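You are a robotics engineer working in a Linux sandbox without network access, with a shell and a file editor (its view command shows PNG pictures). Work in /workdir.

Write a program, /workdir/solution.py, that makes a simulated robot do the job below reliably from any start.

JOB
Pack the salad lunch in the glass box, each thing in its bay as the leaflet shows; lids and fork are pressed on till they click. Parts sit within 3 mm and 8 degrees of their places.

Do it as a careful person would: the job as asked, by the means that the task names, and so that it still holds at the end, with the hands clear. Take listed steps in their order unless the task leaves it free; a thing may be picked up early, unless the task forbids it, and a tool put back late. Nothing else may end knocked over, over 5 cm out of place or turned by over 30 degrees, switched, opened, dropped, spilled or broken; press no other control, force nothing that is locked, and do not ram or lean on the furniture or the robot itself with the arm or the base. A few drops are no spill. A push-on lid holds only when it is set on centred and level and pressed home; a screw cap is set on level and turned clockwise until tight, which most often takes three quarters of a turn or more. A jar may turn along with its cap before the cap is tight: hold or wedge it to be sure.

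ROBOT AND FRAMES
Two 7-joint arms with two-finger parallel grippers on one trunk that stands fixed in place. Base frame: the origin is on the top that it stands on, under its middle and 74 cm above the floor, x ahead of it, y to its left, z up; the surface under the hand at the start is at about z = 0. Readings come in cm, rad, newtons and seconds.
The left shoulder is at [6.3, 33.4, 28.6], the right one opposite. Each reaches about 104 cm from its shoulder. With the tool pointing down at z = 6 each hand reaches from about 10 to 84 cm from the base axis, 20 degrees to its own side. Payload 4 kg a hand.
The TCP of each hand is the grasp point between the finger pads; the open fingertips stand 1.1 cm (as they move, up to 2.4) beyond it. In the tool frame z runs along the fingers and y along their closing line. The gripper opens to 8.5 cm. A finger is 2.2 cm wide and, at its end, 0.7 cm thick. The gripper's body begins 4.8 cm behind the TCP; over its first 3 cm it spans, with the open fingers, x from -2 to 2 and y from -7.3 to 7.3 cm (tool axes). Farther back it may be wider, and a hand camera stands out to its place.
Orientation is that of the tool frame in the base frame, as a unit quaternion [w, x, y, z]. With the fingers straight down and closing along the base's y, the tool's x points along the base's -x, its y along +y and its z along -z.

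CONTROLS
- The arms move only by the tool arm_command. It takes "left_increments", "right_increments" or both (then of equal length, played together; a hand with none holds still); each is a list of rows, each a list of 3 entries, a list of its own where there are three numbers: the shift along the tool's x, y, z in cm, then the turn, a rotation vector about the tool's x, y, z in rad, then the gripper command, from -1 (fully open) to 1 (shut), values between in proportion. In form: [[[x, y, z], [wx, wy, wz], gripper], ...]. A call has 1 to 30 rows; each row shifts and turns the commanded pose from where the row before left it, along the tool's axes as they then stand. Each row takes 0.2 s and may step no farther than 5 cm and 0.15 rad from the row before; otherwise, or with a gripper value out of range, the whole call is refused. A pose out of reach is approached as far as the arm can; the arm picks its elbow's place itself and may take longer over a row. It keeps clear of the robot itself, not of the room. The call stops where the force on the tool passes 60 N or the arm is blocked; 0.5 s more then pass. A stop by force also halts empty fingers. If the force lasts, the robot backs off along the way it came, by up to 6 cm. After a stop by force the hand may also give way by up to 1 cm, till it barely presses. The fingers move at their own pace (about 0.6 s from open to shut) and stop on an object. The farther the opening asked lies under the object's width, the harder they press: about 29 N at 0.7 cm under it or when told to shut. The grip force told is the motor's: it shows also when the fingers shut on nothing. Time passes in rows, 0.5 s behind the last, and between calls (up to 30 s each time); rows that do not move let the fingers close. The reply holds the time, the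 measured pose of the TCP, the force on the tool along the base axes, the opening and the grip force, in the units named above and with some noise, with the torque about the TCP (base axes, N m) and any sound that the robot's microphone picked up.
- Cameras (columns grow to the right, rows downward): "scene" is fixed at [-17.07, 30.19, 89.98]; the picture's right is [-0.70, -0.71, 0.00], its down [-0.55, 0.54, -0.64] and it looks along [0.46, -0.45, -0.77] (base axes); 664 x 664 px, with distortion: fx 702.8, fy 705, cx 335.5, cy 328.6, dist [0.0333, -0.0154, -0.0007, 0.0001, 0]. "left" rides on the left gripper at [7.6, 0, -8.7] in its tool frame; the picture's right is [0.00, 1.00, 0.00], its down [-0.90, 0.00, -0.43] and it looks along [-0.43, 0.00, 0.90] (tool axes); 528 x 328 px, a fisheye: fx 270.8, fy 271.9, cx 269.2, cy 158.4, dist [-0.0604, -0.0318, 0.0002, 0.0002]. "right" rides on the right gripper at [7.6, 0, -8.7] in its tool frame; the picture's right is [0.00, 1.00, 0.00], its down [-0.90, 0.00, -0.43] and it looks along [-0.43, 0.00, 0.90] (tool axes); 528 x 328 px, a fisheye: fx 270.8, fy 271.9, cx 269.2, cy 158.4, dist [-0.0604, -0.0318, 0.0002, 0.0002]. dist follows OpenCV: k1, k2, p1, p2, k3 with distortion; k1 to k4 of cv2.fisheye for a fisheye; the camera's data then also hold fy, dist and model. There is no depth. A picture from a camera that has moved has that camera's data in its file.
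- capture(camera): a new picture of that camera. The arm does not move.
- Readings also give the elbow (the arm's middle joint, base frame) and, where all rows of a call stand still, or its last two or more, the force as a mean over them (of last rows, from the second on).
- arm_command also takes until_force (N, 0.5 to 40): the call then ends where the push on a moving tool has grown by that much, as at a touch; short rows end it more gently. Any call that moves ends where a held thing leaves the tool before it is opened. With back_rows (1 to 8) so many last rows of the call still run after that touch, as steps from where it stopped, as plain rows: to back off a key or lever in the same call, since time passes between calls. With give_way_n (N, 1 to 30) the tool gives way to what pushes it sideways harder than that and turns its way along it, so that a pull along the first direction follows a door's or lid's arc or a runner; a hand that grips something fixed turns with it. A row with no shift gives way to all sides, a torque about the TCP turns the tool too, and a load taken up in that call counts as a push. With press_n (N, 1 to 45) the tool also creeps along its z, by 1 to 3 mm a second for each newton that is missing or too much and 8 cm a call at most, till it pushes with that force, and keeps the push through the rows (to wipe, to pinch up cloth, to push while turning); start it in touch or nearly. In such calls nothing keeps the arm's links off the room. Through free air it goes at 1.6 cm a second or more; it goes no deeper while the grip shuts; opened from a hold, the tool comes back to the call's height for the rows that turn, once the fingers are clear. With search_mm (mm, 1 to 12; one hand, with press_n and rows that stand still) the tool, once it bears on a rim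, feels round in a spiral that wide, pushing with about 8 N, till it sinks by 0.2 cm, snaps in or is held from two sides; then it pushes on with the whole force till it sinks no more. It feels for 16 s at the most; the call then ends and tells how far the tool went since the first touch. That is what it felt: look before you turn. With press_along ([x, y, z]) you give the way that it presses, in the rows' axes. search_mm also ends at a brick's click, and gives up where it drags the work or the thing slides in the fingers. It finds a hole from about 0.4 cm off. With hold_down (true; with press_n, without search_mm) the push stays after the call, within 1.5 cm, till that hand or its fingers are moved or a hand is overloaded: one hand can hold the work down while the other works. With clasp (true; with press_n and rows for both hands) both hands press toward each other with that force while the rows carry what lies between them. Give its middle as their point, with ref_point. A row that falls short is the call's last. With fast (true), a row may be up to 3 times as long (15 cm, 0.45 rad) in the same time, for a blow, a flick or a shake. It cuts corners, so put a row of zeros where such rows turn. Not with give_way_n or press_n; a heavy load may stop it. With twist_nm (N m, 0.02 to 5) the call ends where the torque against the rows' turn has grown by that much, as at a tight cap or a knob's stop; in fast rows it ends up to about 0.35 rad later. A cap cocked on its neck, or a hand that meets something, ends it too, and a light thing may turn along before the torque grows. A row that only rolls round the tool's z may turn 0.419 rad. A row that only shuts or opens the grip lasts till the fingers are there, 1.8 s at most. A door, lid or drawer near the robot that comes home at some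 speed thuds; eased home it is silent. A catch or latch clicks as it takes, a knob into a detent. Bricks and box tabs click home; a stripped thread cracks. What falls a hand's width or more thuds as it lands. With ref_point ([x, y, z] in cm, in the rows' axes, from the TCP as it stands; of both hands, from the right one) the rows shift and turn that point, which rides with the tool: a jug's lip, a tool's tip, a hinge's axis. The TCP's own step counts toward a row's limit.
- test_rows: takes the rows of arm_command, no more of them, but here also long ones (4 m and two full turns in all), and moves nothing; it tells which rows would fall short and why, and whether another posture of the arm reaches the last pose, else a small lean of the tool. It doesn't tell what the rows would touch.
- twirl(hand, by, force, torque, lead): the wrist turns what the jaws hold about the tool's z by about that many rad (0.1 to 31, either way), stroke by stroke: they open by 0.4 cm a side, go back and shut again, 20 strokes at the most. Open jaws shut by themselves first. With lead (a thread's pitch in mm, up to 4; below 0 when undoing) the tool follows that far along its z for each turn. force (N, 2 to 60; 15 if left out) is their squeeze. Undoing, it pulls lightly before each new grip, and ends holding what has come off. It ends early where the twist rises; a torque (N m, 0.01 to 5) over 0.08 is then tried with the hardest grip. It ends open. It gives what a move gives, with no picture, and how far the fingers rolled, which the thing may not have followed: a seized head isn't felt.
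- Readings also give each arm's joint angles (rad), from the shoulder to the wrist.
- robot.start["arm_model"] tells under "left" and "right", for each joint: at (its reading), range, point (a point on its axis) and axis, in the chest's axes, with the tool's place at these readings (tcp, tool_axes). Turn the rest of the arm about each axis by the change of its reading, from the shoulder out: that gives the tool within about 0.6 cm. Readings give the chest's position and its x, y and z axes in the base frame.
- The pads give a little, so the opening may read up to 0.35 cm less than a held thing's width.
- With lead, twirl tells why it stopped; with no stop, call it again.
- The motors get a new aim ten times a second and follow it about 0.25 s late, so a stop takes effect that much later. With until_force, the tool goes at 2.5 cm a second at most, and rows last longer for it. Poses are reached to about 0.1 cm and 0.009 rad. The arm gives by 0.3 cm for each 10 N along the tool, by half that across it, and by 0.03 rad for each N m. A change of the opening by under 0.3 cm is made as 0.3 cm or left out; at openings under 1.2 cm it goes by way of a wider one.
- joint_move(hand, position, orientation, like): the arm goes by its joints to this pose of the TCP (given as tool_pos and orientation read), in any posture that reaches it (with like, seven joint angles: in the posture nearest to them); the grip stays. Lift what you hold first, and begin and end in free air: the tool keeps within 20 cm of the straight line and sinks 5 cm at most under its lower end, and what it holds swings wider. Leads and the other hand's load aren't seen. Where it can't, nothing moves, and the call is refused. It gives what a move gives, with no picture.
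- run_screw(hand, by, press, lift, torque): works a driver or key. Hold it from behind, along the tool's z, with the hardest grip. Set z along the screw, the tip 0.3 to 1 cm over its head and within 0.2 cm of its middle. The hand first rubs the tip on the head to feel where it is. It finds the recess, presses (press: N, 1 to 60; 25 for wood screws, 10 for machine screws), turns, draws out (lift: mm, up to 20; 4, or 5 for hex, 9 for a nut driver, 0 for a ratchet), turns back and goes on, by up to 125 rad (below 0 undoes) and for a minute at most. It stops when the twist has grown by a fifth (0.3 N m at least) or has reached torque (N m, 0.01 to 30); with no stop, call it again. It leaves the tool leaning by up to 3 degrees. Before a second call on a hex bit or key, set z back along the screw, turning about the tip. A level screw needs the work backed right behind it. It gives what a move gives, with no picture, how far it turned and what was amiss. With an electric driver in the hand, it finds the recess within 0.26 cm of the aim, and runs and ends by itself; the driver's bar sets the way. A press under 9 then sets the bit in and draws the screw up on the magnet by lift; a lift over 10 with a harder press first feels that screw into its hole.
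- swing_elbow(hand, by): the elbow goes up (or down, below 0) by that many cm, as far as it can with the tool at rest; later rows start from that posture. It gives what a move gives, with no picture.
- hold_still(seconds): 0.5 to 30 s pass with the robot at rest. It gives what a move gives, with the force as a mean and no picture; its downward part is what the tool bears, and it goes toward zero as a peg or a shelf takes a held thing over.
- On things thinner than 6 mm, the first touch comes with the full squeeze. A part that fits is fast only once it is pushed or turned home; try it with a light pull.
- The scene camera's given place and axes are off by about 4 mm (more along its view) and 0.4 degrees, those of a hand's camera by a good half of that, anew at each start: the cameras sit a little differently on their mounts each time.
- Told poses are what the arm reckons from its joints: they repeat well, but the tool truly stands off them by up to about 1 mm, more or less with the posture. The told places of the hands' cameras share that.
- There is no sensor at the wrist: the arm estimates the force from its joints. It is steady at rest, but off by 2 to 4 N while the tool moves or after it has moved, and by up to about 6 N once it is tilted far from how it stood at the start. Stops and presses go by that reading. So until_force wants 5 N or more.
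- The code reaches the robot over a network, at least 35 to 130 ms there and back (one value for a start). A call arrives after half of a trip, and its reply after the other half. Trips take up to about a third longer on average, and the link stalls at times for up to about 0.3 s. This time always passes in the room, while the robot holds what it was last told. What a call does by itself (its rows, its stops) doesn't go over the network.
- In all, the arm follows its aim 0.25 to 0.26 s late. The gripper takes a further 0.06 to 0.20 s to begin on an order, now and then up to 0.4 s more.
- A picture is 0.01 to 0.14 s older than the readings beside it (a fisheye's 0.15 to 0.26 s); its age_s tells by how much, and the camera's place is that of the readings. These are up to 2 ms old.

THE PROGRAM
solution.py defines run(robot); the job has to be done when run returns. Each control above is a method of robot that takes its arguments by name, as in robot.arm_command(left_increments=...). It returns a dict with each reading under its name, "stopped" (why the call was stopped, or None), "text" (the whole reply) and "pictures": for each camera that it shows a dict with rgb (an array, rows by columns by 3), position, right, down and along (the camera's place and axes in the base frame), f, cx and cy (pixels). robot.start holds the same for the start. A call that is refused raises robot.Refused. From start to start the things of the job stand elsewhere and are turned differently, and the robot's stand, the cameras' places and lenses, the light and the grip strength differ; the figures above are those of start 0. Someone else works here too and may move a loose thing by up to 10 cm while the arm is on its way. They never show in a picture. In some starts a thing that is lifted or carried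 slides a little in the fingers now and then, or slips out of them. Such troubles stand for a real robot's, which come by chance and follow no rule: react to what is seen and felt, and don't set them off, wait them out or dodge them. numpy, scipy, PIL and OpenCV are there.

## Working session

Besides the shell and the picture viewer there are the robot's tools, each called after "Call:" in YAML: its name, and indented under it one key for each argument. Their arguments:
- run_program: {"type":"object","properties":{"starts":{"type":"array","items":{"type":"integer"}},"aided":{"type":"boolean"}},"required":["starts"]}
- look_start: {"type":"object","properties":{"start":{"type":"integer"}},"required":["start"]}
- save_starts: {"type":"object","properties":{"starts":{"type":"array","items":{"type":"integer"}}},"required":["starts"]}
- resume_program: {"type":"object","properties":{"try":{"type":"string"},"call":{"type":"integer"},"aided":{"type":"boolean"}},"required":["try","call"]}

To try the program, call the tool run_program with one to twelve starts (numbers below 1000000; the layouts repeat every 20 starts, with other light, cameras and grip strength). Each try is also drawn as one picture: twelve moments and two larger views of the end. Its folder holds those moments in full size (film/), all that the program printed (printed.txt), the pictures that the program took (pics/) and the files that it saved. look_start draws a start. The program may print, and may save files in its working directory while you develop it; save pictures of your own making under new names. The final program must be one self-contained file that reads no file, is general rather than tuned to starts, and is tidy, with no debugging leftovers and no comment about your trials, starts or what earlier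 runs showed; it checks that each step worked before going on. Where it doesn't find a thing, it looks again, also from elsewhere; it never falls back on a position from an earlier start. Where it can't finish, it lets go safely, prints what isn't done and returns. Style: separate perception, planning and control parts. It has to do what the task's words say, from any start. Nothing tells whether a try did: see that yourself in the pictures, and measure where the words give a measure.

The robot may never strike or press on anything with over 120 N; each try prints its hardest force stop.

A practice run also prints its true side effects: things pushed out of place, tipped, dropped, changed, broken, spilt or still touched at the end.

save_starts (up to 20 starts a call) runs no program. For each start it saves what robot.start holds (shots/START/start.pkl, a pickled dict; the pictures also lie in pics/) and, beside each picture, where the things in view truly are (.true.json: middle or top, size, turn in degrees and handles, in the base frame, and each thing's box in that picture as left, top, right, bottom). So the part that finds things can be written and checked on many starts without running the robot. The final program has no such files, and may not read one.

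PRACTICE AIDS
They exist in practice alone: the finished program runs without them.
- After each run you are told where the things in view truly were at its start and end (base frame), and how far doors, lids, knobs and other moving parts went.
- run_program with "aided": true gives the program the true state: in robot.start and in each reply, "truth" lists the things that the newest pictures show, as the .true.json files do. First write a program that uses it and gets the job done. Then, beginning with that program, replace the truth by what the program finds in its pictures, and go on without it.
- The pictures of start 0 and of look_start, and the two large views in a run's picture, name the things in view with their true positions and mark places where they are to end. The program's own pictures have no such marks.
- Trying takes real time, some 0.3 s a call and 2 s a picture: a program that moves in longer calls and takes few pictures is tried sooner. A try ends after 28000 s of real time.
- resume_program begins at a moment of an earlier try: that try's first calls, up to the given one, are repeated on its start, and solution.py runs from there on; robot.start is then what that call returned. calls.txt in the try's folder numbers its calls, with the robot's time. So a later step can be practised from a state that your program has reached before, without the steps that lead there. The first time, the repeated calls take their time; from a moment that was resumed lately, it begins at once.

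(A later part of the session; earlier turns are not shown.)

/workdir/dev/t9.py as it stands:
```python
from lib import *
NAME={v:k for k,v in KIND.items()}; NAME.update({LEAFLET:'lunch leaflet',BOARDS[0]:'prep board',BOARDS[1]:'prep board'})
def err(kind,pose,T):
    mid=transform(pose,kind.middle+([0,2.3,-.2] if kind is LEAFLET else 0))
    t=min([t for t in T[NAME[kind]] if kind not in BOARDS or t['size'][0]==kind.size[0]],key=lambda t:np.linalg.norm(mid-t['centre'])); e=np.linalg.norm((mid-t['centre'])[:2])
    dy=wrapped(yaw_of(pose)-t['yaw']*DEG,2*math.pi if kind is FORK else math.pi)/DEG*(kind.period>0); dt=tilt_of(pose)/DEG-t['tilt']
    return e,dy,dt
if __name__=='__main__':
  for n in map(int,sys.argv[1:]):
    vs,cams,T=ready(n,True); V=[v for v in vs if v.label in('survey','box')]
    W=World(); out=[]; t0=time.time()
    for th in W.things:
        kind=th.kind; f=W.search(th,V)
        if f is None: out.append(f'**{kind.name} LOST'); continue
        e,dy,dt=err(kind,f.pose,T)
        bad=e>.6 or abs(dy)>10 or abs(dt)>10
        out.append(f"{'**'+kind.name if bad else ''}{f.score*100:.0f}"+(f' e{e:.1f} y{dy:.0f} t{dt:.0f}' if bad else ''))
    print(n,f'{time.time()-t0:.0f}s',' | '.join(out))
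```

```bash
cd /workdir/dev/parts; cat 25_*.py 41_*.py 43_*.py
```

```text
class Thing:
    """A thing on the table, with its pose as last seen (None while it is not found)."""

    def __init__(self, kind):
        self.kind, self.pose = kind, None
        self.packed = self.clicked = False
        self.mistakes = []

    @property
    def middle(self):
        return transform(self.pose, self.kind.middle)

    def solids(self):
        return [solid.placed(self.pose) for solid in self.kind.solids]

    def covers(self):
        if self.kind is BOX:
            return [Cover(block(2.4, 10.4, 0, 0.15, x=x).placed(self.pose), "green") for x in (-7.6, 7.6)]
        return [] if self.kind in BOARDS else [Cover(solid, self.kind.material) for solid in self.solids()]


class World:
    """What is known about the things on the table. They are listed in the order of their search."""

    def __init__(self):
        kinds = [LEAFLET, BOX_LID, BOX, *BOARDS[::-1], LONG_DIVIDER, SHORT_DIVIDER, SHORT_DIVIDER,
                 POT_LID, POT_LID, LETTUCE, FORK, BACON, EGG, DRESSING]
        self.things = [Thing(kind) for kind in kinds]
        self.box, self.rails = self.one(BOX), []

    def one(self, kind):
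        return next(thing for thing in self.things if thing.kind is kind)

    def known(self, without=None):
        return [thing for thing in self.things if thing.pose is not None and thing is not without]

    def covers(self, without=None):
        robot = MAST + [block(13, 13, 0, 36, 6, *SHOULDERS[side][:2]) for side in SIDES]
        return ([Cover(solid, None) for solid in robot]
                + [cover for thing in self.known(without) for cover in thing.covers()])

    def solids(self, without=None):
        """All that stands up from the table and the boards."""
        return [solid for thing in self.known(without) if thing.kind not in BOARDS
                for solid in thing.solids()] + self.rails

    def floors(self):
        """The table and the boards; these are taken a little larger than they are."""
        return TABLE + [block(*(board.kind.size[:2] + 0.5), 0, BOARD_TOP, 1.2).placed(board.pose)
                        for board in self.known() if board.kind in BOARDS]

    def supports(self, kind, x, y):
        """The heights on which a thing at this place may rest."""
        def outside(thing):
            return (abs(transform(inverse(thing.pose), (x, y, 0))[:2]) - thing.kind.size[:2] / 2).max()

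        if kind in FIXTURES:
            return [0.0]
        if self.box.pose is not None and outside(self.box) < 0:
            return HEIGHTS_IN_BOX[kind]
        boards = [outside(board) for board in self.known() if board.kind in BOARDS]
        nearest, margin = min(boards) if len(boards) == len(BOARDS) else 0.0, kind.size[0] / 2 + 1
        return [0.0] * int(nearest > -margin) + [BOARD_TOP] * int(nearest < margin)

    def put(self, thing, pose):
        """Note a thing's pose. The box keeps the ends that it was given, and takes its contents along."""
        if thing is self.box and thing.pose is not None:
            if pose[:3, 0] @ thing.pose[:3, 0] < 0:
                pose = pose @ level(0, 0, 0, math.pi)
            for packed in (other for other in self.known() if other.packed):
                packed.pose = pose @ inverse(thing.pose) @ packed.pose
        thing.pose = pose

    def search(self, thing, views, count=5):
        """Find a thing anywhere in the views, but not where it was mistaken before."""
        kind, covers, best = thing.kind, self.covers(thing), None
        if kind is BOX:
            covers = [cover for cover in covers if not any(
                other.packed and np.allclose(cover.solid.pose, solid.pose)
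                for other in self.known() for solid in other.solids())]
        if kind in BOARDS:
            covers += [Cover(other.solids()[0], "board") for other in self.known(thing) if other.kind in BOARDS]
        for x, y, yaw in candidates(kind, views, covers, count + len(thing.mistakes)):
            if any(math.dist((x, y), mistake[:2]) < 2 for mistake in thing.mistakes):
                continue
            found = settle(kind, x, y, yaw, self.supports(kind, x, y), views, covers)
            if found.score > (best.score if best else GOOD_FIT):
                best = found
            if best and best.score > 0.65:
                break
        if best:
            self.put(thing, best.pose)
        return best is not None

    def measure(self, thing, views):
        """Measure a thing near its last place. Every view has to agree with the result."""
        kind, covers, (x, y, _) = thing.kind, self.covers(thing), thing.middle
        found = settle(kind, x, y, yaw_of(thing.pose), self.supports(kind, x, y), views, covers)
        checks = [fit(kind, found.pose, [view], covers, STILL, (2,)) for view in views]
        if found.score < GOOD_FIT or any(each.count > WELL_SEEN and each.score < POOR_FIT for each in checks):
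            return False
        self.put(thing, right_way_round(kind, found.pose, views, self.solids(thing)))
        return True

    def follow(self, thing, views):
        """Correct a thing's pose a little if the views show it well. False if it has gone."""
        views = [view for view in best_views(views, thing.middle, 3) if math.dist(view.eye, thing.middle) < 38]
        if not views:
            return True
        covers = covers_near(self.covers(thing), thing.kind, thing.pose, views)
        found = fit(thing.kind, thing.pose, views, covers, STILL * (2, 2, 1, 1, 1, 2), (5, 3, 2))
        if found.count > WELL_SEEN and found.score > GOOD_FIT:
            self.put(thing, found.pose)
        return found.count < WELL_SEEN or found.score > POOR_FIT


# =============================================================================================
# Planning: ways through the air
# =============================================================================================

CLUTTER = [block(64, 130, 0, 7, x=28)]
LEAFLET_ZONE = [block(35, 100, 0, 28, x=61)]


def postures(side, tool):
    """The postures that reach a tool pose, the easiest first."""
    found = (solve_posture(side, tool, swivel) for swivel in SWIVELS)
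    return sorted((posture for posture in found if posture), key=lambda posture: posture.strain)


def arm_solids(side, joints):
    """An arm as an obstacle for the other one."""
    tool, posture = posture_at(side, joints)
    middles = np.vstack([arm_balls(side, posture)[1::2], transform(tool, [(0, 0, -20), (0, 0, -8)])])
    return [Solid(frame(middle), (12, 12, 12), 6) for middle in middles]


def hand_gap(tool, solids):
    return gap(transform(tool, HAND_BALLS[:, :3]), HAND_BALLS[:, 3], solids)


def arm_gap(side, posture, solids):
    return gap(arm_balls(side, posture)[3:], ARM_RADIUS, solids)


def stands_clear(side, tool, posture, fingers, solids, margin):
    """Whether arm, hand and the given points of the tool frame keep the margin from the solids."""
    return (gap(transform(tool, fingers), 0.0, solids) > margin and hand_gap(tool, solids) > margin
            and arm_gap(side, posture, solids) > margin)


def swings_clear(side, start, end, fingers, solids):
    """Whether a move by the joints from one posture to another stays clear of the solids."""
    steps = max(3, int(abs(end - start).max() / 0.12))
    for share in np.linspace(0, 1, steps + 1)[1:-1]:
        tool, posture = posture_at(side, start + share * (end - start))
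        if not stands_clear(side, tool, posture, fingers, solids, SWING_MARGIN):
            return False
    return True


def route(side, start, stop, fingers, solids):
    """The stops of a clear way from the joint angles at the start to a last stop, or None."""
    if swings_clear(side, start, stop.posture.joints, fingers, solids):
        return [stop]
    first = posture_at(side, start)[0]
    for rise in (6, 14):
        over = [shifted(tool, UP * rise) for tool in (first, stop.tool)]
        middle = frame((32, 14 * OUTWARD[side], 18 + rise), tool_axes(math.pi))
        for tools in ([over[0]], [over[1]], over, [middle], [over[0], middle, over[1]]):
            found = [postures(side, tool) for tool in tools]
            if not all(found):
                continue
            stops = [Stop(tool, ways[0]) for tool, ways in zip(tools, found)] + [stop]
            joints = [start] + [each.posture.joints for each in stops]
            if all(swings_clear(side, a, b, fingers, solids) for a, b in zip(joints, joints[1:])):
                return stops
    return None


def viewing_pose(target, azimuth, slant, distance):
    """The tool pose at which the hand's camera sees the target in the clear part of its picture."""
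    axes = tool_axes(azimuth, slant - 17 * DEG)
    camera = target - distance * tool_axes(azimuth, slant)[:, 2]
    return frame(camera - axes @ CAMERA_MOUNT[:3, 3], axes)


def viewpoints(side, target, distance, slants, fingers, solids):
    """For each azimuth from which the hand can look at the target, a stop from which it does."""
    found = {}
    for azimuth, slant in itertools.product(np.arange(-180, 180, 20) * DEG, slants):
        tool = viewing_pose(target, azimuth, slant * DEG, distance)
        for posture in [] if azimuth in found else postures(side, tool)[:2]:
            if azimuth not in found and posture.strain < 0.8 and stands_clear(
                    side, tool, posture, fingers, solids, SWING_MARGIN + 0.3):
                found[azimuth] = Stop(tool, posture)
    return found


def next_azimuth(stops, used, joints):
    """The viewpoint that adds most to those used so far, without a needless swing of the arm."""
    def cost(azimuth):
        apart = min((abs(wrapped(azimuth - other)) for other in used), default=math.pi)
        posture = stops[azimuth].posture
        return posture.strain + 0.15 * abs(posture.joints - joints).max() + 3 * max(0, 1.6 - apart)
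    return min(stops, key=cost)


def easy_stop(side, tool):
    return Stop(tool, postures(side, tool)[0])


def parking_stop(side):
    return easy_stop(side, frame((16, 63 * OUTWARD[side], 30), tool_axes(-110 * DEG * OUTWARD[side])))


def survey_stop(side, x, y, height):
    """A stop at which the camera looks down from above a point."""
    axes = tool_axes(math.pi, -12 * DEG)
    return easy_stop(side, frame((x, y, height) - axes @ CAMERA_MOUNT[:3, 3], axes))


# =============================================================================================
# Planning: where to grip a thing and where to set it down
# =============================================================================================

CARRYING_HEIGHT = 11.0
ACROSS, ALONG, ANY_WAY = (0, 180), (-90, 90), range(0, 360, 15)

# The pads meet a thing at a height over its bottom and at a spot on its x axis, and the fingertips
# pass that point by a depth. The hand turns about the thing's z and leans about the closing line.
Grip = namedtuple("Grip", "width turns height depths leans spots", defaults=[(0,)])
POT_GRIPS = [Grip(4.28, ANY_WAY, 2.4, (0.9, 0.6), (0, 10, 20, 30, 44, 56, 70, 86))]
GRIPS = {
    LONG_DIVIDER: [Grip(0.3, ACROSS, 4.0, (1.0,), (0, 10, 20), (-2.0, 2.0))],
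    SHORT_DIVIDER: [Grip(0.3, ACROSS, 4.0, (1.0,), (0, 10, 20))],
    LETTUCE: [Grip(5.45, ALONG, 3.1, (0.8, 0.5), (0, 10, 20, 30)), Grip(4.95, ACROSS, 3.0, (1.0,), (0, 15, 30))],
    EGG: [Grip(5.49, ALONG, 2.0, (0.5, 0.35), (0, 10, 20, 30)), Grip(4.3, ACROSS, 2.0, (0.8, 0.5), (0, 15, 30))],
    DRESSING: POT_GRIPS,
    BACON: POT_GRIPS,
    POT_LID: [Grip(4.93, ANY_WAY, 0.9, (0.7, 0.5, 0.3, 0.15), (0, 8, 16, 24, 32))],
    BOX_LID: [Grip(2.4, ACROSS, 1.8, (0.62, 0.45, 0.3), (0, 8, 16))],
    FORK: [Grip(1.4, ACROSS, 0.7, (0.53, 0.38, 0.22), (0, 8, 16, 24), (0, -1.5, 1.5))],
}

# A grasp is the tool's pose in the thing's frame. A site is where the hand takes or leaves a thing:
# it comes from high above to a pose near by, and from there straight to the tool pose.
Grasp = namedtuple("Grasp", "tool width cost")
Site = namedtuple("Site", "tool near high opening cost")
Move = namedtuple("Move", "side grasp pick drop goal")


@functools.lru_cache(maxsize=None)
def grasps(kind):
    found = []
    for rank, grip in enumerate(GRIPS[kind]):
        leans = sorted({sign * lean for lean in grip.leans for sign in (-1, 1)})
        for turn, lean, depth, spot in itertools.product(grip.turns, leans, grip.depths, grip.spots):
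            axes = tool_axes(turn * DEG, lean * DEG)
            tcp = (spot, 0, grip.height) + (depth - tip_reach(grip.width)) * axes[:, 2]
            cost = 0.3 * rank + abs(lean) / 35 + grip.depths[0] - depth + 0.2 * abs(spot)
            found.append(Grasp(frame(tcp, axes), grip.width, cost))
    return sorted(found, key=lambda grasp: grasp.cost)


def alike_poses(kind, pose):
    """The poses in which a thing is the same as in this one."""
    turns = ANY_WAY if not kind.period else (0,) if kind in (LETTUCE, EGG, FORK) else (0, 180)
    return [pose @ level(0, 0, 0, turn * DEG) for turn in turns]


class Planner:
    """Plans how to move one thing among the others, with the idle arm parked."""

    def __init__(self, world, thing, failures=()):
        self.world, self.thing, self.kind, self.failures = world, thing, thing.kind, failures
        self.solids = world.solids(thing) + MAST + list(COLUMNS.values())
        self.floors, self.sites = world.floors(), {}

    def site(self, side, pose, grasp, taking):
        """The site for a hand that takes or leaves the thing at a pose, or None if there is none."""
        tool = pose @ grasp.tool
        key = (side, taking, grasp.width, tuple(np.rint(tool[:3].ravel() * 500)))
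        if key not in self.sites:
            self.sites[key] = self.fit_hand(side, pose, tool, grasp.width, taking)
        return self.sites[key]

    def fit_hand(self, side, pose, tool, width, taking):
        way = unit(UP - tool[2, 1] * tool[:3, 1])
        if way[2] < 0.7 or tool[2, 2] > -0.45:
            return None
        corners = transform(pose, self.kind.hull)
        solids = nearby(self.solids, tool[:3, 3], 24)
        if taking:
            rise = corners[:, 2].max() + 1.2 - transform(tool, finger_points(width))[:, 2].min()
        else:
            close = nearby(solids, transform(pose, self.kind.middle), 5.0)
            tops = [solid.corners()[:, 2].max() for solid in close]
            rise = min(max(tops, default=0), CARRYING_HEIGHT - 2) + 1.0 - corners[:, 2].min()
        near = shifted(tool, way * max(rise, 1.5) / way[2])
        high = shifted(near, UP * max(CARRYING_HEIGHT - corners[:, 2].min() - max(rise, 1.5), 1.0))
        arm = self.fit_arm(side, tool, high)
        if arm is None:
            return None
        own = [solid.placed(pose) for solid in self.kind.solids]
        if min(hand_gap(each, solids + own + self.floors) for each in (tool, near)) < 0.15:
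            return None
        fingers = self.fit_fingers(tool, way, width, taking, nearby(solids, tool[:3, 3], 10), own)
        if fingers is None:
            return None
        failed = sum(abs(difference(tool, other)).max() < 0.3 for other in self.failures)
        return Site(tool, near, Stop(high, arm[0]), fingers[0], arm[1] + fingers[1] + failed)

    def fit_arm(self, side, tool, high):
        """A posture over the site from which the arm can go straight down, and its cost."""
        for swivel in SWIVELS:
            low, raised = solve_posture(side, tool, swivel), solve_posture(side, high, swivel)
            if not (low and raised) or abs(low.joints - raised.joints).max() > 1.0:
                continue
            tall = [solid for solid in self.solids if solid.size[2] > 8 or solid.size[1] > 30]
            if min(arm_gap(side, low, tall), arm_gap(side, raised, tall), hand_gap(high, tall)) > SWING_MARGIN:
                return raised, max(low.strain, raised.strain)
        return None

    def fit_fingers(self, tool, way, width, taking, solids, own):
        """The opening with which the fingers best pass the thing and its neighbours, and its cost."""
        best, spares = None, (2.0, 1.4, 0.9, 0.6) if taking else (0.7, 0.5)
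        shut = transform(tool, finger_points(width))
        if gap(shut, 0.0, self.floors) < 0.08:
            return None
        for spare in spares:
            opening = max(width + spare, 1.5)
            points = transform(tool, finger_points(opening))
            if min(gap(points, 0.0, self.floors), gap(points, 0.0, own)) < 0.06:
                continue
            swept = np.vstack([shut] + [points + way * rise for rise in (0, 1.5, 4)])
            room = gap(swept, 0.0, solids)
            cost = 2 * max(0.7 - room, 0) + (0.6 if taking else 1.0) * (spares[0] - spare)
            if room > 0.03 and (best is None or cost < best[1]):
                best = opening, cost
        return best

    def best_drop(self, side, grasp, goals):
        """The cheapest site at which the hand can leave the thing at one of the goals, and that goal."""
        drops = [(self.site(side, goal, grasp, False), goal) for goal in goals]
        return min((each for each in drops if each[0]), key=lambda each: each[0].cost, default=(None, None))

    def best_move(self, pose, goals, side_costs):
        best, least = None, math.inf
        for grasp in grasps(self.kind):
            for side, side_cost in side_costs.items():
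                cost = grasp.cost + side_cost
                pick = self.site(side, pose, grasp, True) if cost < least else None
                if pick and cost + pick.cost < least:
                    drop, goal = self.best_drop(side, grasp, goals)
                    if drop and cost + pick.cost + drop.cost < least:
                        best, least = Move(side, grasp, pick, drop, goal), cost + pick.cost + drop.cost
        return best

    def free_spots(self, count=2):
        """Level places (x, y, height) with room all round, near the thing."""
        spots = np.array([(x, y, 2.0) for x in range(18, 42, 2) for y in range(-42, 44, 2)], float)
        room = np.min([np.minimum(solid.distance(spots), solid.distance(spots - UP * 1.5))
                       for solid in self.solids], 0) - np.linalg.norm(self.kind.size[:2]) / 2
        merit = np.minimum(room, 7) - 0.05 * np.linalg.norm(spots - self.thing.middle, axis=1)
        found = []
        for index in np.argsort(-merit):
            x, y, _ = spots[index]
            heights = self.world.supports(self.kind, x, y)
            if room[index] > 1.5 and len(heights) == 1 and all(math.dist((x, y), old[:2]) > 10 for old in found):
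                found.append((x, y, heights[0]))
            if len(found) == count:
                break
        return found

    def resting_poses(self, axes):
        return [self.kind.resting(x, y, z, about_z(turn * DEG) @ axes)
                for x, y, z in self.free_spots() for turn in range(0, 360, 30)]

    def next_move(self, goals, side_costs):
        """A move to one of the goals, or else to a free spot at which it is easier to grip."""
        pose = self.thing.pose
        move = self.best_move(pose, goals, side_costs)
        if move or self.kind in DIVIDERS:
            return move
        upright = self.resting_poses(np.eye(3))
        move = self.best_move(pose, upright, side_costs)
        if move or not has_fallen(pose):
            return move
        lying = [each for each in self.resting_poses(pose[:3, :3])[::2] if self.best_move(each, upright, side_costs)]
        return self.best_move(pose, lying, side_costs)

    def pressing_site(self, side):
        """A site at which the shut fingers stand on the middle of the thing."""
        top = {POT_LID: 1.1, BOX_LID: 2.0, FORK: 0.9}[self.kind]
        turns = ANY_WAY if self.kind is POT_LID else ACROSS
        tools = [self.thing.pose @ frame((0, 0, top + 0.2 + tip_reach(0)), tool_axes(turn * DEG)) for turn in turns]
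        sites = []
        for tool in tools:
            high = shifted(tool, UP * (CARRYING_HEIGHT + 1 - self.thing.pose[2, 3] - top))
            arm, room = self.fit_arm(side, tool, high), gap(transform(tool, finger_points(0)), 0.0, self.solids)
            if arm and room > 0.2:
                sites.append(Site(tool, shifted(tool, UP), Stop(high, arm[0]), 0.0, arm[1] - min(room, 1.0)))
        return min(sites, key=lambda site: site.cost, default=None)
```

```bash
cd /workdir/dev/parts; cat 60_*.py 70_*.py
```

```text
# =============================================================================================
# Control
# =============================================================================================

TOUCH = 6.0
GENTLE_PINCH = 0.27


class Trouble(Exception):
    """A step did not go as planned; the hand stands still and may try something else."""


class Hand:
    """One arm with its gripper and camera. It keeps track of the pose that it was last told."""

    def __init__(self, robot, side):
        self.robot, self.side, self.clicks = robot, side, 0
        self.read(robot.start)
        self.aim, self.grip = self.pose, -1.0
        self.camera = Camera()
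        self.thing = self.held = self.width = None

    def read(self, reply):
        w, x, y, z = reply[f"{self.side}_orientation"]
        self.pose = frame(reply[f"{self.side}_tool_pos"], Rotation.from_quat([x, y, z, w]).as_matrix())
        self.joints = np.array(reply[f"{self.side}_joint angles"])
        self.opening = reply[f"{self.side}_opening"]
        self.squeeze = reply[f"{self.side}_gripper_force"]
        self.clicks += any(line.startswith("heard") and ("snap" in line or "click" in line)
                           for line in reply["text"].splitlines())
        return reply

    def call(self, control, **arguments):
        try:
            return self.read(control(**arguments))
        except self.robot.Refused as refusal:
            raise Trouble(f"a move was refused: {refusal}") from refusal

    def points(self):
        """Points on the fingers and on what they hold, in the tool frame."""
        load = [] if self.thing is None else [solid.placed(self.held).corners() for solid in self.thing.kind.solids]
        return np.vstack([finger_points(self.opening)[::3], *load])

    def look(self):
        """A picture from the hand's camera, once the arm has come to rest."""
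        self.call(self.robot.hold_still, seconds=0.5)
        picture = self.robot.capture(camera=self.side)["pictures"][self.side]
        arm = [Cover(solid, None) for solid in arm_solids(self.side, self.joints)[:4]]
        return View(picture, self.camera, self.pose, self.opening, arm)

    def play(self, rows, **options):
        return self.call(self.robot.arm_command, **{f"{self.side}_increments": rows}, **options)

    def still_rows(self, count):
        return [[[0, 0, 0], [0, 0, 0], self.grip]] * count

    def jump(self, stop):
        """Go to a stop by the joints."""
        x, y, z, w = Rotation.from_matrix(stop.tool[:3, :3]).as_quat()
        reply = self.call(self.robot.joint_move, hand=self.side, position=stop.tool[:3, 3].tolist(),
                          orientation=[w, x, y, z], like=stop.posture.joints.tolist())
        self.aim = self.pose if reply["stopped"] else stop.tool
        if reply["stopped"]:
            raise Trouble(f"the arm stopped: {reply['stopped']}")

    def slide(self, target, step=2.0, until_force=None):
        """Go straight to a pose. Returns False if a touch ended the move before."""
        shift, turn = target[:3, 3] - self.aim[:3, 3], difference(self.aim, target)[3:]
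        count = max(math.ceil(np.linalg.norm(shift) / step), math.ceil(np.linalg.norm(turn) / 0.12), 1)
        count = min(count, 30)
        rows = [[(shift @ self.aim[:3, :3] @ rotation(turn * row / count) / count).tolist(),
                 (turn / count).tolist(), self.grip] for row in range(count)]
        reply = self.play(rows, **({"until_force": until_force} if until_force else {}))
        short, astray = "out of reach" in reply["text"], math.dist(self.pose[:3, 3], target[:3, 3]) > 0.5
        self.aim = self.pose if short or astray or reply["stopped"] else target
        if short:
            raise Trouble("the arm fell short of its aim")
        if reply["stopped"] and not (until_force and "as much as was asked" in reply["text"]):
            raise Trouble(f"the arm stopped: {reply['stopped']}")
        return not reply["stopped"]

    def feel(self, target, step, slack=0.25):
        """Go toward a pose till something is in the way. Returns whether it came within the slack.

        An early touch may be no more than the friction in the arm, so it is tried a second time.
        """
        return any(self.slide(target, step, TOUCH) or math.dist(self.pose[:3, 3], target[:3, 3]) < slack
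                   for _ in range(2))

    def set_opening(self, width):
        self.grip = float(np.clip(1 - 2 * width / FULLY_OPEN, -1, 1))
        if self.play(self.still_rows(2))["stopped"]:
            self.aim = self.pose

    def close_on(self, width, gently):
        """Shut the fingers on something of this width. Returns whether they hold it."""
        self.width = width
        self.set_opening(width - GENTLE_PINCH if gently else 0)
        if gently and self.squeeze < 2.5 and self.opening > width - 0.4:
            self.set_opening(width - GENTLE_PINCH - 0.15)
        return self.holds()

    def holds(self):
        return self.squeeze > 1.0 and abs(self.opening - self.width) < min(0.5, 0.6 * self.width)

    def press_down(self, forces, travel):
        """Press harder and harder till something clicks, but sink no farther than the travel."""
        clicks, start = self.clicks, self.pose[2, 3]
        for force in forces:
            self.play(self.still_rows(3), press_n=force, press_along=(-UP @ self.pose[:3, :3]).tolist())
            self.aim = self.pose
            if self.clicks > clicks or start - self.pose[2, 3] > travel:
                break
        return self.clicks > clicks


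# =============================================================================================
# The job
# =============================================================================================

SURVEYS = [((44, 22), (29, 22), (14, 22)), ((40, 40), (24, 42), (36, 2), (18, 6))]
PLACE_TOLERANCE, TURN_TOLERANCE = 0.22, 5.5 * DEG
NUDGES = [(0, 0), (0.18, 0), (-0.18, 0), (0, 0.18), (0, -0.18)]
ATTEMPTS = 9


class Job:
    def __init__(self, robot):
        self.hands = {side: Hand(robot, side) for side in SIDES}
        self.world, self.active = World(), None

    # ---- moving -----------------------------------------------------------------------------

    def obstacles(self, hand):
        """What the hand has to keep clear of on its ways through the air."""
        other = next(each for each in self.hands.values() if each is not hand)
        tall = [solid for solid in self.world.solids(hand.thing) if solid.corners()[:, 2].max() > 7]
        unseen = LEAFLET_ZONE if self.world.one(LEAFLET).pose is None else []
        return CLUTTER + MAST + list(COLUMNS.values()) + tall + unseen + arm_solids(other.side, other.joints)

    def travel(self, hand, stop):
        stops = route(hand.side, hand.joints, stop, hand.points(), self.obstacles(hand))
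        if stops is None:
            raise Trouble("there is no clear way for the arm")
        for each in stops:
            hand.jump(each)

    def take_turn(self, side):
        """The hand of this side, once the other one is out of the way."""
        hand = self.hands[side]
        if self.active not in (None, hand):
            self.travel(self.active, parking_stop(self.active.side))
        self.active = hand
        return hand

    def rise(self, hand):
        """Straight up, till the hand and its load are above all that stands on the table."""
        missing = CARRYING_HEIGHT - transform(hand.pose, hand.points())[:, 2].min()
        if missing > 0.5:
            hand.slide(shifted(hand.aim, UP * missing))

    # ---- looking ----------------------------------------------------------------------------

    def survey(self, spots, height=50):
        """Views from high above, by both hands."""
        views = []
        for side in sorted(SIDES, key=lambda side: self.hands[side] is not self.active):
            hand = self.take_turn(side)
            hand.set_opening(FULLY_OPEN)
            for x, y in spots:
                self.travel(hand, survey_stop(side, x, y * OUTWARD[side], height))
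                views.append(hand.look())
        return views

    def look_round(self, hand, target, count, distance, slants, used=None):
        """Views of a point from several sides, other than those used so far."""
        used = [] if used is None else used
        for extra in (0, 4, 9):
            stops = viewpoints(hand.side, target, distance + extra, slants, hand.points(), self.obstacles(hand))
            if len(stops) > count:
                break
        else:
            raise Trouble("the hand cannot look at that place")
        views = []
        for _ in range(count):
            used.append(next_azimuth(stops, used, hand.joints))
            self.travel(hand, stops.pop(used[-1]))
            views.append(hand.look())
        return views

    def find(self, things, views):
        """Search the views, and then new ones from elsewhere, till these things are all found."""
        for spots in (None, SURVEYS[1], SURVEYS[0]):
            views = views + self.survey(spots, 42) if spots else views
            things = [thing for thing in things if not (views and self.world.search(thing, views))]
            if not things:
                break
        return things

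    def get_ready(self):
        """Find everything, and learn from the box how the cameras sit on the hands."""
        world = self.world
        self.take_turn(max(SIDES, key=lambda side: self.hands[side].pose[1, 3] * OUTWARD[side]))
        self.take_turn(next(side for side in SIDES if side != self.active.side))
        views = self.survey(SURVEYS[0])
        for hand in self.hands.values():
            hand.camera.balance([view for view in views if view.camera is hand.camera])
        if world.box in self.find([world.one(LEAFLET), world.one(BOX_LID), world.box], views):
            raise Trouble("the box is not to be found")
        if world.box.pose[1, 0] > 0:
            world.box.pose = world.box.pose @ level(0, 0, 0, math.pi)
        for side in sorted(SIDES, key=lambda side: self.hands[side] is not self.active):
            views += self.calibrate(self.take_turn(side))
        self.find([thing for thing in world.things if thing is not world.box], views)
        world.rails = [DIVIDER_RAIL.placed(thing.pose) for thing in world.known() if thing.kind in DIVIDERS]

    def calibrate(self, hand):
        box = self.world.box
        for _ in range(3):
            views = self.look_round(hand, box.middle - UP * 1.5, 5, 27, (24, 34, 14))
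            found = calibrate(hand.camera, box.pose, views, self.world.covers(box))
            if found.score > 0.6:
                self.world.put(box, found.pose)
                return views
            hand.camera.offset[:] = 0
            self.find([box], views[-2:])
        raise Trouble("the box cannot be measured")

    def locate(self, hand, thing):
        """Measure a thing closely, and make sure that its neighbours are still where they were."""
        world, used = self.world, []
        hand.set_opening(FULLY_OPEN)
        in_box = math.dist(thing.middle[:2], world.box.middle[:2]) < 8
        distance, slants = 20 + 0.3 * thing.kind.size[0], (14, 24, 34) if in_box else (24, 34, 14)
        views = self.look_round(hand, thing.middle, 2, distance, slants, used)
        if not world.measure(thing, views) or tilt_of(thing.pose) > 8 * DEG:
            if world.measure(thing, views[-1:]) or world.measure(thing, views):
                views = views + self.look_round(hand, thing.middle, 2, distance + 2, (34, 24, 14), used)
            if not world.measure(thing, views):
                mistake = thing.middle
                if not world.search(thing, views[-1:]) and self.find([thing], []):
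                    thing.pose = None
                elif math.dist(mistake, thing.middle) < 1:
                    thing.mistakes.append(mistake)
                raise Trouble(f"the {thing.kind.name} is not where it was")
        self.check_neighbours(thing, views)

    def check_neighbours(self, thing, views):
        world = self.world
        loose = [other for other in world.known(thing) if not other.packed and other.kind is not LEAFLET
                 and math.dist(other.middle, thing.middle) < 25]
        gone = [other for other in loose if not world.follow(other, views)]
        self.find(gone, views)

    # ---- handling ---------------------------------------------------------------------------

    def pick(self, hand, thing, move):
        """Take the thing, after a last look from just above it."""
        site, kind = move.pick, thing.kind
        hand.set_opening(site.opening)
        self.travel(hand, site.high)
        if not hand.feel(site.near, 1.0):
            raise Trouble("the fingers met something above the thing")
        spread = STILL * (2, 2, 1, 1, 1, 1.5)
        seen = fit(kind, thing.pose, [hand.look()], self.world.covers(thing), spread, (9, 6, 4, 3, 2))
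        if seen.count > WELL_SEEN and seen.score < POOR_FIT:
            raise Trouble(f"the {kind.name} has moved")
        if seen.score > GOOD_FIT:
            thing.pose = seen.pose
        tool = thing.pose @ move.grasp.tool
        hand.slide(shifted(tool, site.near[:3, 3] - site.tool[:3, 3]))
        if not hand.feel(tool, 0.3):
            raise Trouble(f"the fingers met something beside the {kind.name}")
        if not hand.close_on(move.grasp.width, kind in SOFT):
            hand.set_opening(site.opening)
            raise Trouble(f"the fingers missed the {kind.name}")
        hand.thing, hand.held = thing, inverse(hand.pose) @ thing.pose
        hand.held = centred(kind, hand.held, inverse(move.grasp.tool))
        hand.slide(site.near, 0.6)
        hand.slide(site.high.tool, 1.2)

    def check_hold(self, hand):
        """Look at what the hand holds, and at the box. Returns whether the box is where it was."""
        thing, view = hand.thing, hand.look()
        if not hand.holds():
            raise Trouble(f"the {thing.kind.name} has slipped out")
        hand.held = held_pose(thing.kind, hand.held, view, self.world.covers(thing)).pose
        thing.pose = hand.pose @ hand.held
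        return self.world.follow(self.world.one(BOX_LID) if thing.kind is FORK else self.world.box, [view])

    def set_down(self, hand, move, goals, place):
        """Bring the held thing to a goal. With a place, the goals follow what holds that place."""
        thing, site, goal = hand.thing, move.drop, move.goal
        for _ in range(3):
            self.travel(hand, site.high)
            hand.slide(site.near, 1.0)
            before = self.goal_of(place) if place else np.eye(4)
            if self.check_hold(hand):
                goal = (self.goal_of(place) if place else np.eye(4)) @ inverse(before) @ goal
                if self.lower(hand, goal, site, place is not None):
                    return
                self.rise(hand)
            else:
                self.rise(hand)
                self.relocate_box(hand)
            grasp = move.grasp._replace(tool=inverse(hand.held))
            goals = alike_poses(thing.kind, self.goal_of(place)) if place else goals
            site, goal = Planner(self.world, thing).best_drop(hand.side, grasp, goals)
            if site is None:
                break
        raise Trouble(f"the {thing.kind.name} does not go into its place")

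    def lower(self, hand, goal, site, final):
        """Lower the held thing onto its goal, press it home if it clicks there, and let go."""
        thing = hand.thing
        tool, clicks = goal @ inverse(hand.held), hand.clicks
        pressing = final and thing.kind in CLICKING
        hand.slide(shifted(tool, UP * (site.near[2, 3] - site.tool[2, 3])))
        if final and thing.kind is SHORT_DIVIDER:
            inward = 0.2 * unit((self.world.box.middle - goal[:3, 3]) * (1, 1, 0))
            hand.slide(shifted(tool, UP * 6.2 + inward))
            if not (hand.feel(shifted(tool, UP * 5.3 + inward), 0.2) and hand.feel(shifted(tool, UP * 5.0), 0.1)):
                return False
        beyond = -0.03 if thing.kind in SOFT else 0.25
        for nudge in NUDGES[:1 if thing.kind in SOFT or not final else None]:
            aim = shifted(tool, goal[:3, :2] @ nudge)
            if any(nudge):
                hand.slide(shifted(aim, UP * (hand.pose[2, 3] - tool[2, 3] + 0.5)))
            if hand.pose[2, 3] - tool[2, 3] < 1.0 or hand.feel(shifted(aim, UP * 0.7), 0.3):
                if hand.feel(shifted(aim, -UP * beyond), 0.1, beyond + (0.45 if pressing else 0.33)):
                    break
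        else:
            return False
        if pressing and hand.clicks == clicks:
            hand.press_down((10, 15, 19, 23, 27), 0.6)
        thing.clicked = hand.clicks > clicks
        thing.pose = goal
        self.let_go(hand, site.opening)
        return True

    def let_go(self, hand, opening):
        hand.thing = None
        hand.set_opening(opening)
        hand.slide(shifted(hand.aim, UP * 4), 0.8)
        self.rise(hand)

    def relocate_box(self, hand):
        box = self.world.box
        for _ in range(2):
            views = self.look_round(hand, box.middle, 2, 30, (14, 24))
            hand.thing.pose = hand.pose @ hand.held
            if self.world.measure(box, views):
                return
            self.world.search(box, views)
        raise Trouble("the box is not where it was")

    def press_home(self, hand, thing):
        """Press with the shut fingertips on the middle of a lid or of the fork."""
        site = Planner(self.world, thing).pressing_site(hand.side)
        if site is None:
            raise Trouble(f"the fingers cannot reach the top of the {thing.kind.name}")
        hand.set_opening(0)
        self.travel(hand, site.high)
        clicks = hand.clicks
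        if not (hand.feel(site.near, 1.0) and hand.feel(shifted(site.tool, -UP * 0.7), 0.1, 1.2)):
            raise Trouble(f"the fingers met something above the {thing.kind.name}")
        thing.clicked = hand.clicks > clicks or hand.press_down((15, 22, 29, 36), 0.6)
        hand.slide(shifted(hand.aim, UP * 3), 0.8)
        self.rise(hand)

    def recover(self):
        """After trouble: leave what is held at a safe place, and come up clear of the things."""
        hand = self.active
        thing = hand.thing
        if thing and not hand.holds():
            thing.pose, hand.thing = hand.pose @ hand.held, None
            thing.pose = thing.kind.resting(*thing.middle[:2], 0, about_z(yaw_of(thing.pose)))
        self.rise(hand)
        if hand.thing:
            planner = Planner(self.world, thing)
            grasp = Grasp(inverse(hand.held), hand.width, 0)
            goals = [thing.origin] + ([] if thing.kind in DIVIDERS else planner.resting_poses(np.eye(3)))
            site, goal = planner.best_drop(hand.side, grasp, goals)
            if site is None:
                raise Trouble(f"there is no place to leave the {thing.kind.name}")
            self.travel(hand, site.high)
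            hand.slide(site.near, 1.0)
            if not self.lower(hand, goal, site, False):
                thing.pose = hand.pose @ hand.held
                self.let_go(hand, site.opening)

    # ---- the steps --------------------------------------------------------------------------

    def goal_of(self, place):
        return self.world.one(place.holder).pose @ place.pose

    def sits(self, thing, place):
        """Whether the thing was last seen at its place."""
        kind, goal = thing.kind, self.goal_of(place)
        off = transform(inverse(goal), thing.middle) - kind.middle
        turns = [np.linalg.norm(difference(pose, thing.pose)[3:]) for pose in alike_poses(kind, goal)]
        turn = min(turns) if kind.period else tilt_of(thing.pose)
        slack = 2 if thing.clicked else 1
        return np.linalg.norm(off[:2]) < slack * PLACE_TOLERANCE and abs(off[2]) < 0.35 and turn < slack * TURN_TOLERANCE

    def choose(self, place):
        """Of the things of its kind that are still loose, the one to put at a place."""
        things = [thing for thing in self.world.things if thing.kind is place.kind and not thing.packed]
        return min(things, key=lambda thing: math.dist(thing.middle, self.world.box.middle)
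                   if thing.pose is not None else math.inf)

    def advance(self, thing, place, failures):
        """Look at the thing and do the next thing that it needs. Returns True if it needs nothing."""
        if thing.pose is None and self.find([thing], []):
            raise Trouble(f"the {thing.kind.name} is not to be found")

        def plan(penalty):
            costs = {side: 0 if self.hands[side] is self.active else penalty for side in SIDES}
            goals = alike_poses(thing.kind, self.goal_of(place))
            return Planner(self.world, thing, failures).next_move(goals, costs), goals

        near_place = math.dist(thing.pose[:3, 3], self.goal_of(place)[:3, 3]) < 1
        rough = None if near_place else plan(0.1)[0]
        hand = self.take_turn(rough.side) if rough else self.active
        self.locate(hand, thing)
        if self.sits(thing, place):
            if thing.kind not in CLICKING or thing.clicked:
                return True
            self.press_home(hand, thing)
            return False
        move, goals = plan(0.7)
        if move is None:
            raise Trouble(f"the {thing.kind.name} cannot be gripped where it is")
        hand, thing.origin = self.take_turn(move.side), thing.pose
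        failures.append(move.pick.tool)
        self.pick(hand, thing, move)
        failures.pop()
        final = any(move.goal is goal for goal in goals)
        self.set_down(hand, move, goals if final else [move.goal], place if final else None)
        return False

    def pack(self, place):
        thing, failures, last_trouble = self.choose(place), [], "it does not stay at its place"
        for _ in range(ATTEMPTS):
            try:
                if self.advance(thing, place, failures):
                    thing.packed = True
                    return
            except Trouble as trouble:
                last_trouble = trouble
                print(f"Trying again, since {trouble}.")
                self.recover()
        raise Trouble(str(last_trouble))

    def run(self):
        steps = list(LEAFLET_STEPS)
        try:
            self.get_ready()
            while steps:
                self.pack(steps[0])
                steps.pop(0)
            print("The lunch is packed.")
        except Trouble as trouble:
            print(f"Giving up, since {trouble}. Not packed: {', '.join(step.kind.name for step in steps)}.")
        self.withdraw()

    def withdraw(self):
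        for hand in self.hands.values():
            try:
                self.rise(hand)
                self.travel(hand, parking_stop(hand.side))
            except Trouble as trouble:
                print(f"The {hand.side} hand stays where it is, since {trouble}.")


def run(robot):
    Job(robot).run()
```

```bash
cd /workdir/dev; cat debug.py; cat t11.py; cat lib.py; cat par.sh
```

```text
# ---- development hooks (never part of the final program) ----
import pickle, time, traceback, sys, zlib
np.set_printoptions(precision=2, suppress=True, linewidth=200)
DBG = dict(truth=[], n=0, job=None, t=0.0)
TNAME = {BOX: 'glass lunch box', LONG_DIVIDER: 'long divider', SHORT_DIVIDER: 'short divider', LETTUCE: 'lettuce chunk', EGG: 'boiled egg half',
         DRESSING: 'dressing pot', BACON: 'bacon pot', POT_LID: 'pot lid', BOX_LID: 'lunch box lid', FORK: 'travel fork'}
LOG = open('log.txt', 'w'); _print = print
def say(*a): _print(f"#{DBG['calls']}", *a, flush=True, file=LOG)
def print(*a):
    say('>>', *a)
    if 'Trying' not in a[0]: _print(*a)
def vs_truth(kind, pose):
    ts = [t for t in DBG['truth'] if t['name'] == TNAME.get(kind)]
    if not ts or pose is None: return ''
    mid = transform(pose, kind.middle); t = min(ts, key=lambda t: np.linalg.norm(mid - t['centre']))
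    dy = wrapped(yaw_of(pose) - t['yaw'] * DEG, 2 * math.pi if kind in (FORK, EGG, LETTUCE) else math.pi) / DEG * (kind.period > 0)
    return f"err {mid - t['centre']} y{dy:.0f} t{tilt_of(pose) / DEG:.0f}/{t['tilt']}"
class Spy:
    def __init__(s, robot): s.r = robot; s.start = robot.start; s.Refused = robot.Refused; DBG['calls'] = 0
    def __getattr__(s, name):
        def f(**kw):
            DBG['calls'] += 1
            rep = getattr(s.r, name)(**kw)
            DBG['t'] = rep.get('time', DBG['t'])
            if name == 'capture': DBG['truth'] = rep.get('truth') or []; DBG['pic'] = rep['pictures'][kw['camera']]
            for l in rep['text'].split('\n'):
                if l.startswith('heard') or (l.startswith('stopped') and 'as much as was asked' not in l) or 'out of reach' in l: say('  !', name, l[:130])
            return rep
        return f
def hook(owner, name, after):
    old = owner[name] if isinstance(owner, dict) else getattr(owner, name)
    def new(*a, **k):
        t0 = time.process_time(); r = old(*a, **k); DBG['dt'] = time.process_time() - t0
        after(r, *a, **k); return r
    if isinstance(owner, dict): owner[name] = new
    else: setattr(owner, name, new)
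def _look(view, hand):
    DBG['n'] += 1; view.n = DBG['n']; w = DBG['job'].world
    pic = dict(DBG['pic']); pic['rgb'] = cv2.imencode('.png', pic['rgb'])[1]
    pickle.dump(dict(pic=pic, side=hand.side, tool=view.tool, opening=view.opening, joints=hand.joints, truth=DBG['truth'], offset=hand.camera.offset, white=hand.camera.white,
                     things=[(t.pose, t.packed) for t in w.things], held=hand.held if hand.thing else None, holding=w.things.index(hand.thing) if hand.thing else None,
                     caller=[f.name for f in traceback.extract_stack()[-5:-2]]), open(f"v{view.n:03d}.pkl", 'wb'))
hook(Hand, 'look', _look)
ids = lambda views: [v.n for v in views]
hook(World, 'search', lambda r, w, t, views, *a: (not r or DBG.get('ready') or (DBG['truth'] and 0)) and say('search', t.kind.name, r, ids(views)[-3:], t.middle if r else '', vs_truth(t.kind, t.pose)))
hook(Job, 'get_ready', lambda r, j: (DBG.update(ready=1), say('ready', [h.camera.offset.round(3) for h in j.hands.values()])))
hook(globals(), 'settle', lambda r, *a: DBG.update(score=(round(r.score, 2), r.count)))
hook(globals(), 'fit', lambda r, *a, **k: DBG.update(fit=(round(r.score, 2), r.count), fitpose=r.pose))
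hook(World, 'measure', lambda r, w, t, views: say('measure', t.kind.name, r, ids(views), DBG['score'], t.middle, vs_truth(t.kind, t.pose)))
def _follow(r, w, t, views):
    if not r or (t.kind in (BOX, BOX_LID) and len(views) == 1 and DBG['job'].active.thing): say('  follow', t.kind.name, r, ids(views), DBG['fit'], vs_truth(t.kind, t.pose))
hook(World, 'follow', _follow)
hook(globals(), 'held_pose', lambda r, kind, held, view, covers: say('  held', view.n, round(r.score, 2), r.count, 'slid', DBG['fit'], 'moved', transform(r.pose, kind.middle) - transform(held, kind.middle), (rotation_vector(r.pose[:3, :3] @ held[:3, :3].T) / DEG).round(0), vs_truth(kind, view.tool @ r.pose)))
def _move(m, p, goals, costs):
    if m is None: say('plan', p.kind.name, None, f"{DBG['dt']:.1f}s")
    elif max(costs.values()) > .3: say('plan', p.kind.name, m.side, 'final' if any(m.goal is g for g in goals) else f'stage {m.goal[:3,3]} t{tilt_of(m.goal)/DEG:.0f}', f"cost {m.grasp.cost:.1f}+{m.pick.cost:.1f}+{m.drop.cost:.1f} lean {math.acos(-m.pick.tool[2,2])/DEG:.0f}/{math.acos(min(1,-m.drop.tool[2,2]))/DEG:.0f} open {m.pick.opening:.1f}/{m.drop.opening:.1f} {DBG['dt']:.1f}s")
hook(Planner, 'next_move', _move)
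hook(Hand, 'close_on', lambda r, h, w, g: say('  grip', r, h.opening, h.squeeze, 'last look', DBG['n'], DBG['fit'], vs_truth(DBG['thing'].kind, DBG['thing'].pose)))
hook(Hand, 'slide', lambda r, h, t, *a: r or say('    touch', h.pose[:3, 3] - t[:3, 3], f'z {h.pose[2,3]:.2f}'))
hook(Hand, 'press_down', lambda r, h, f, t: say('  press', r, h.pose[:3, 3]))
_pick = Job.pick
def pick(job, hand, thing, move):
    DBG['thing'] = thing; return _pick(job, hand, thing, move)
Job.pick = pick
_let = Job.let_go
def let_go(job, hand, opening):
    t = hand.thing; say('  let go', 'off', transform(hand.pose @ hand.held, t.kind.middle) - t.middle, hand.opening, hand.squeeze); return _let(job, hand, opening)
Job.let_go = let_go
_lower = Job.lower
def lower(job, hand, goal, site, final):
    held = hand.held; r = _lower(job, hand, goal, site, final)
    if not r: say('  lower blocked at', (hand.pose @ held)[:3, 3] - goal[:3, 3])
    return r
Job.lower = lower
def run(robot):
    job = DBG['job'] = Job(Spy(robot))
    try: job.run()
    except Exception: traceback.print_exc(file=sys.stdout); traceback.print_exc(file=LOG)
    say('pictures', DBG['n'], 'cpu', round(time.process_time()))
from t9 import *
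rng=np.random.default_rng(0)
for n in map(int,sys.argv[1:]):
    vs,cams,T=ready(n,True); W=World(); used=[]
    for th in W.things:
        ts=[t for t in T[NAME[th.kind]] if not any(t is u for u in used) and (th.kind not in BOARDS or t['size'][0]==th.kind.size[0])]
        t=ts[0]; used.append(t); th.t=t; th.pose=tpose(t)@frame((0,-2.3*(th.kind is LEAFLET),0))
        if th.kind in BOARDS: th.pose[2,3]=0
    out=[]
    for name in list(KIND)[1:]:
        V=[v for v in vs if v.label==name]
        for k in range(0,len(V),2):
            pair=V[k:k+2]; th=min([q for q in W.things if q.kind is KIND[name]],key=lambda q:sum(np.linalg.norm(v.project(q.middle)-[269,118]) for v in pair))
            t=th.t; th.pose=shifted(th.pose,np.r_[rng.normal(0,.25,2),0])@level(0,0,0,rng.normal(0,.05)+math.pi*rng.integers(2))
            if not W.measure(th,pair): out.append(f'**{name} FAILED'); continue
            d=th.middle-t['centre']; per=2*math.pi if th.kind in(FORK,EGG,LETTUCE) else math.pi
            dy=wrapped(yaw_of(th.pose)-t['yaw']*DEG,per)/DEG*(th.kind.period>0); dt=tilt_of(th.pose)/DEG-t['tilt']
            if t['tilt']>0 or abs(d).max()>.22 or abs(dy)>2.5 or abs(dt)>2: out.append(f"{name}[t{t['tilt']}] {d.round(1)} y{dy:.0f} t{dt:.0f}"+(f' ax{th.pose[1,2]:.1f}' if t['tilt']>60 else ''))
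            if t['tilt']>0:
                for q in W.things:
                    if q is not th and q.t['tilt']==0 and not W.follow(q,pair): out.append(f'**gone {q.kind.name}')
    print(n,' | '.join(out))
import glob, pickle, sys, os, time
_src=''.join(open(f).read() for f in sorted(glob.glob('/workdir/dev/parts/[0-9]*.py')))
open('/tmp/_all.py','w').write(_src)
exec(compile(_src,'/tmp/_all.py','exec'))
np.set_printoptions(precision=3,suppress=True,linewidth=200)
def load(n):
    d=pickle.load(open(f'/workdir/dev/data/{n}.pkl','rb')); cams={s:Camera() for s in SIDES}; vs=[]
    for e in d['log']:
        v=View(e['pic'],cams[e['side']],e['tool'],e['opening']); v.label=e['label']; v.side=e['side']; vs.append(v)
        ps=postures(v.side,v.tool)
        if ps and v.label=='survey': v.covers=[Cover(q,None) for q in arm_solids(v.side,ps[0].joints)[:4]]
    T={}
    for t in d['truth']: T.setdefault(t['name'],[]).append(t)
    return vs,cams,T
def tpose(t):
    c=t['centre']; return level(c[0],c[1],c[2]-t['size'][2]/2,t['yaw']*DEG)
def ortho(v,pose,xr,yr,res,img=None):
    xs=np.arange(xr[0],xr[1],1/res); ys=np.arange(yr[1],yr[0],-1/res)
    P=transform(pose,np.stack(np.broadcast_arrays(xs[None,:],ys[:,None],0.),-1)); uv=v.project(P).astype(np.float32)
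    return cv2.remap(v.rgb if img is None else img,uv[...,0],uv[...,1],cv2.INTER_CUBIC)
def mont(ims,cols,f='/tmp/m.png',labels=None):
    ims=[np.ascontiguousarray(np.clip(i if i.ndim==3 else np.dstack([i]*3),0,255).astype(np.uint8)) for i in ims]
    h=max(i.shape[0] for i in ims)+2;w=max(i.shape[1] for i in ims)+2
    M=np.zeros((h*((len(ims)+cols-1)//cols),w*cols,3),np.uint8)
    for k,i in enumerate(ims):
        if labels: cv2.putText(i,str(labels[k]),(3,12),0,.42,(255,0,255),1)
        M[k//cols*h:k//cols*h+i.shape[0],k%cols*w:k%cols*w+i.shape[1]]=i
    cv2.imwrite(f,M[:,:,::-1])
def crop(v,p,r,size,img=None):
    uv=v.project(np.array(p,float)); s=size/(2*r)
    return cv2.warpAffine(v.rgb if img is None else img,np.array([[s,0,size/2-s*uv[0]],[0,s,size/2-s*uv[1]]]),(size,size),flags=cv2.INTER_CUBIC)
KIND={'glass lunch box':BOX,'long divider':LONG_DIVIDER,'short divider':SHORT_DIVIDER,'lettuce chunk':LETTUCE,'boiled egg half':EGG,'dressing pot':DRESSING,'bacon pot':BACON,'pot lid':POT_LID,'lunch box lid':BOX_LID,'travel fork':FORK}
def ready(n,cal=True,keep=None):
    vs,cams,T=load(n); T['_box']={}
    for s in SIDES:
        cams[s].balance([v for v in vs if v.side==s and v.label=='survey'])
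        if cal: T['_box'][s]=calibrate(cams[s],tpose(T['glass lunch box'][0]),[v for v in vs if v.side==s and v.label=='box'],[])
    for v in vs: v.layers={}
    if keep: vs=[v for v in vs if v.label in keep]
    return vs,cams,T
def tcovers(T,me):
    return [Cover(s.placed(tpose(t)),KIND[k].patches[0].material) for k in KIND if k!='glass lunch box' for t in T[k] if t is not me for s in KIND[k].solids]
def draw(v,kind,pose,r=None,size=240,covers=(),gain=1):
    mid=transform(pose,kind.middle); uv=v.project(mid)
    if r is None: r=1.25*abs(v.project(transform(pose,kind.hull))-uv).max()
    im=np.clip(crop(v,mid,r,size)*float(gain),0,255).astype(np.uint8); s=size/(2*r)
    for p in kind.patches_at(pose):
        e=find_edges(p,pose,v,covers,2)
        if e is None: continue
        for q,o,w in zip(v.project(e.points),e.offsets,e.strengths):
            x,y=((q-uv)*s+size/2).round().astype(int); g=w*math.exp(-(o/1.1)**2)
            cv2.circle(im,(x,y),1,(0,0,255) if g>.5 else (255,0,0),-1)
    return im
#!/bin/bash
export OMP_NUM_THREADS=1
(python3 $1 0 1 2 3 4 5 6 7 8 9 > /tmp/o1 2>&1 &  python3 $1 10 11 12 13 14 15 16 17 18 19 > /tmp/o2 2>&1; wait); cat /tmp/o1 /tmp/o2
```

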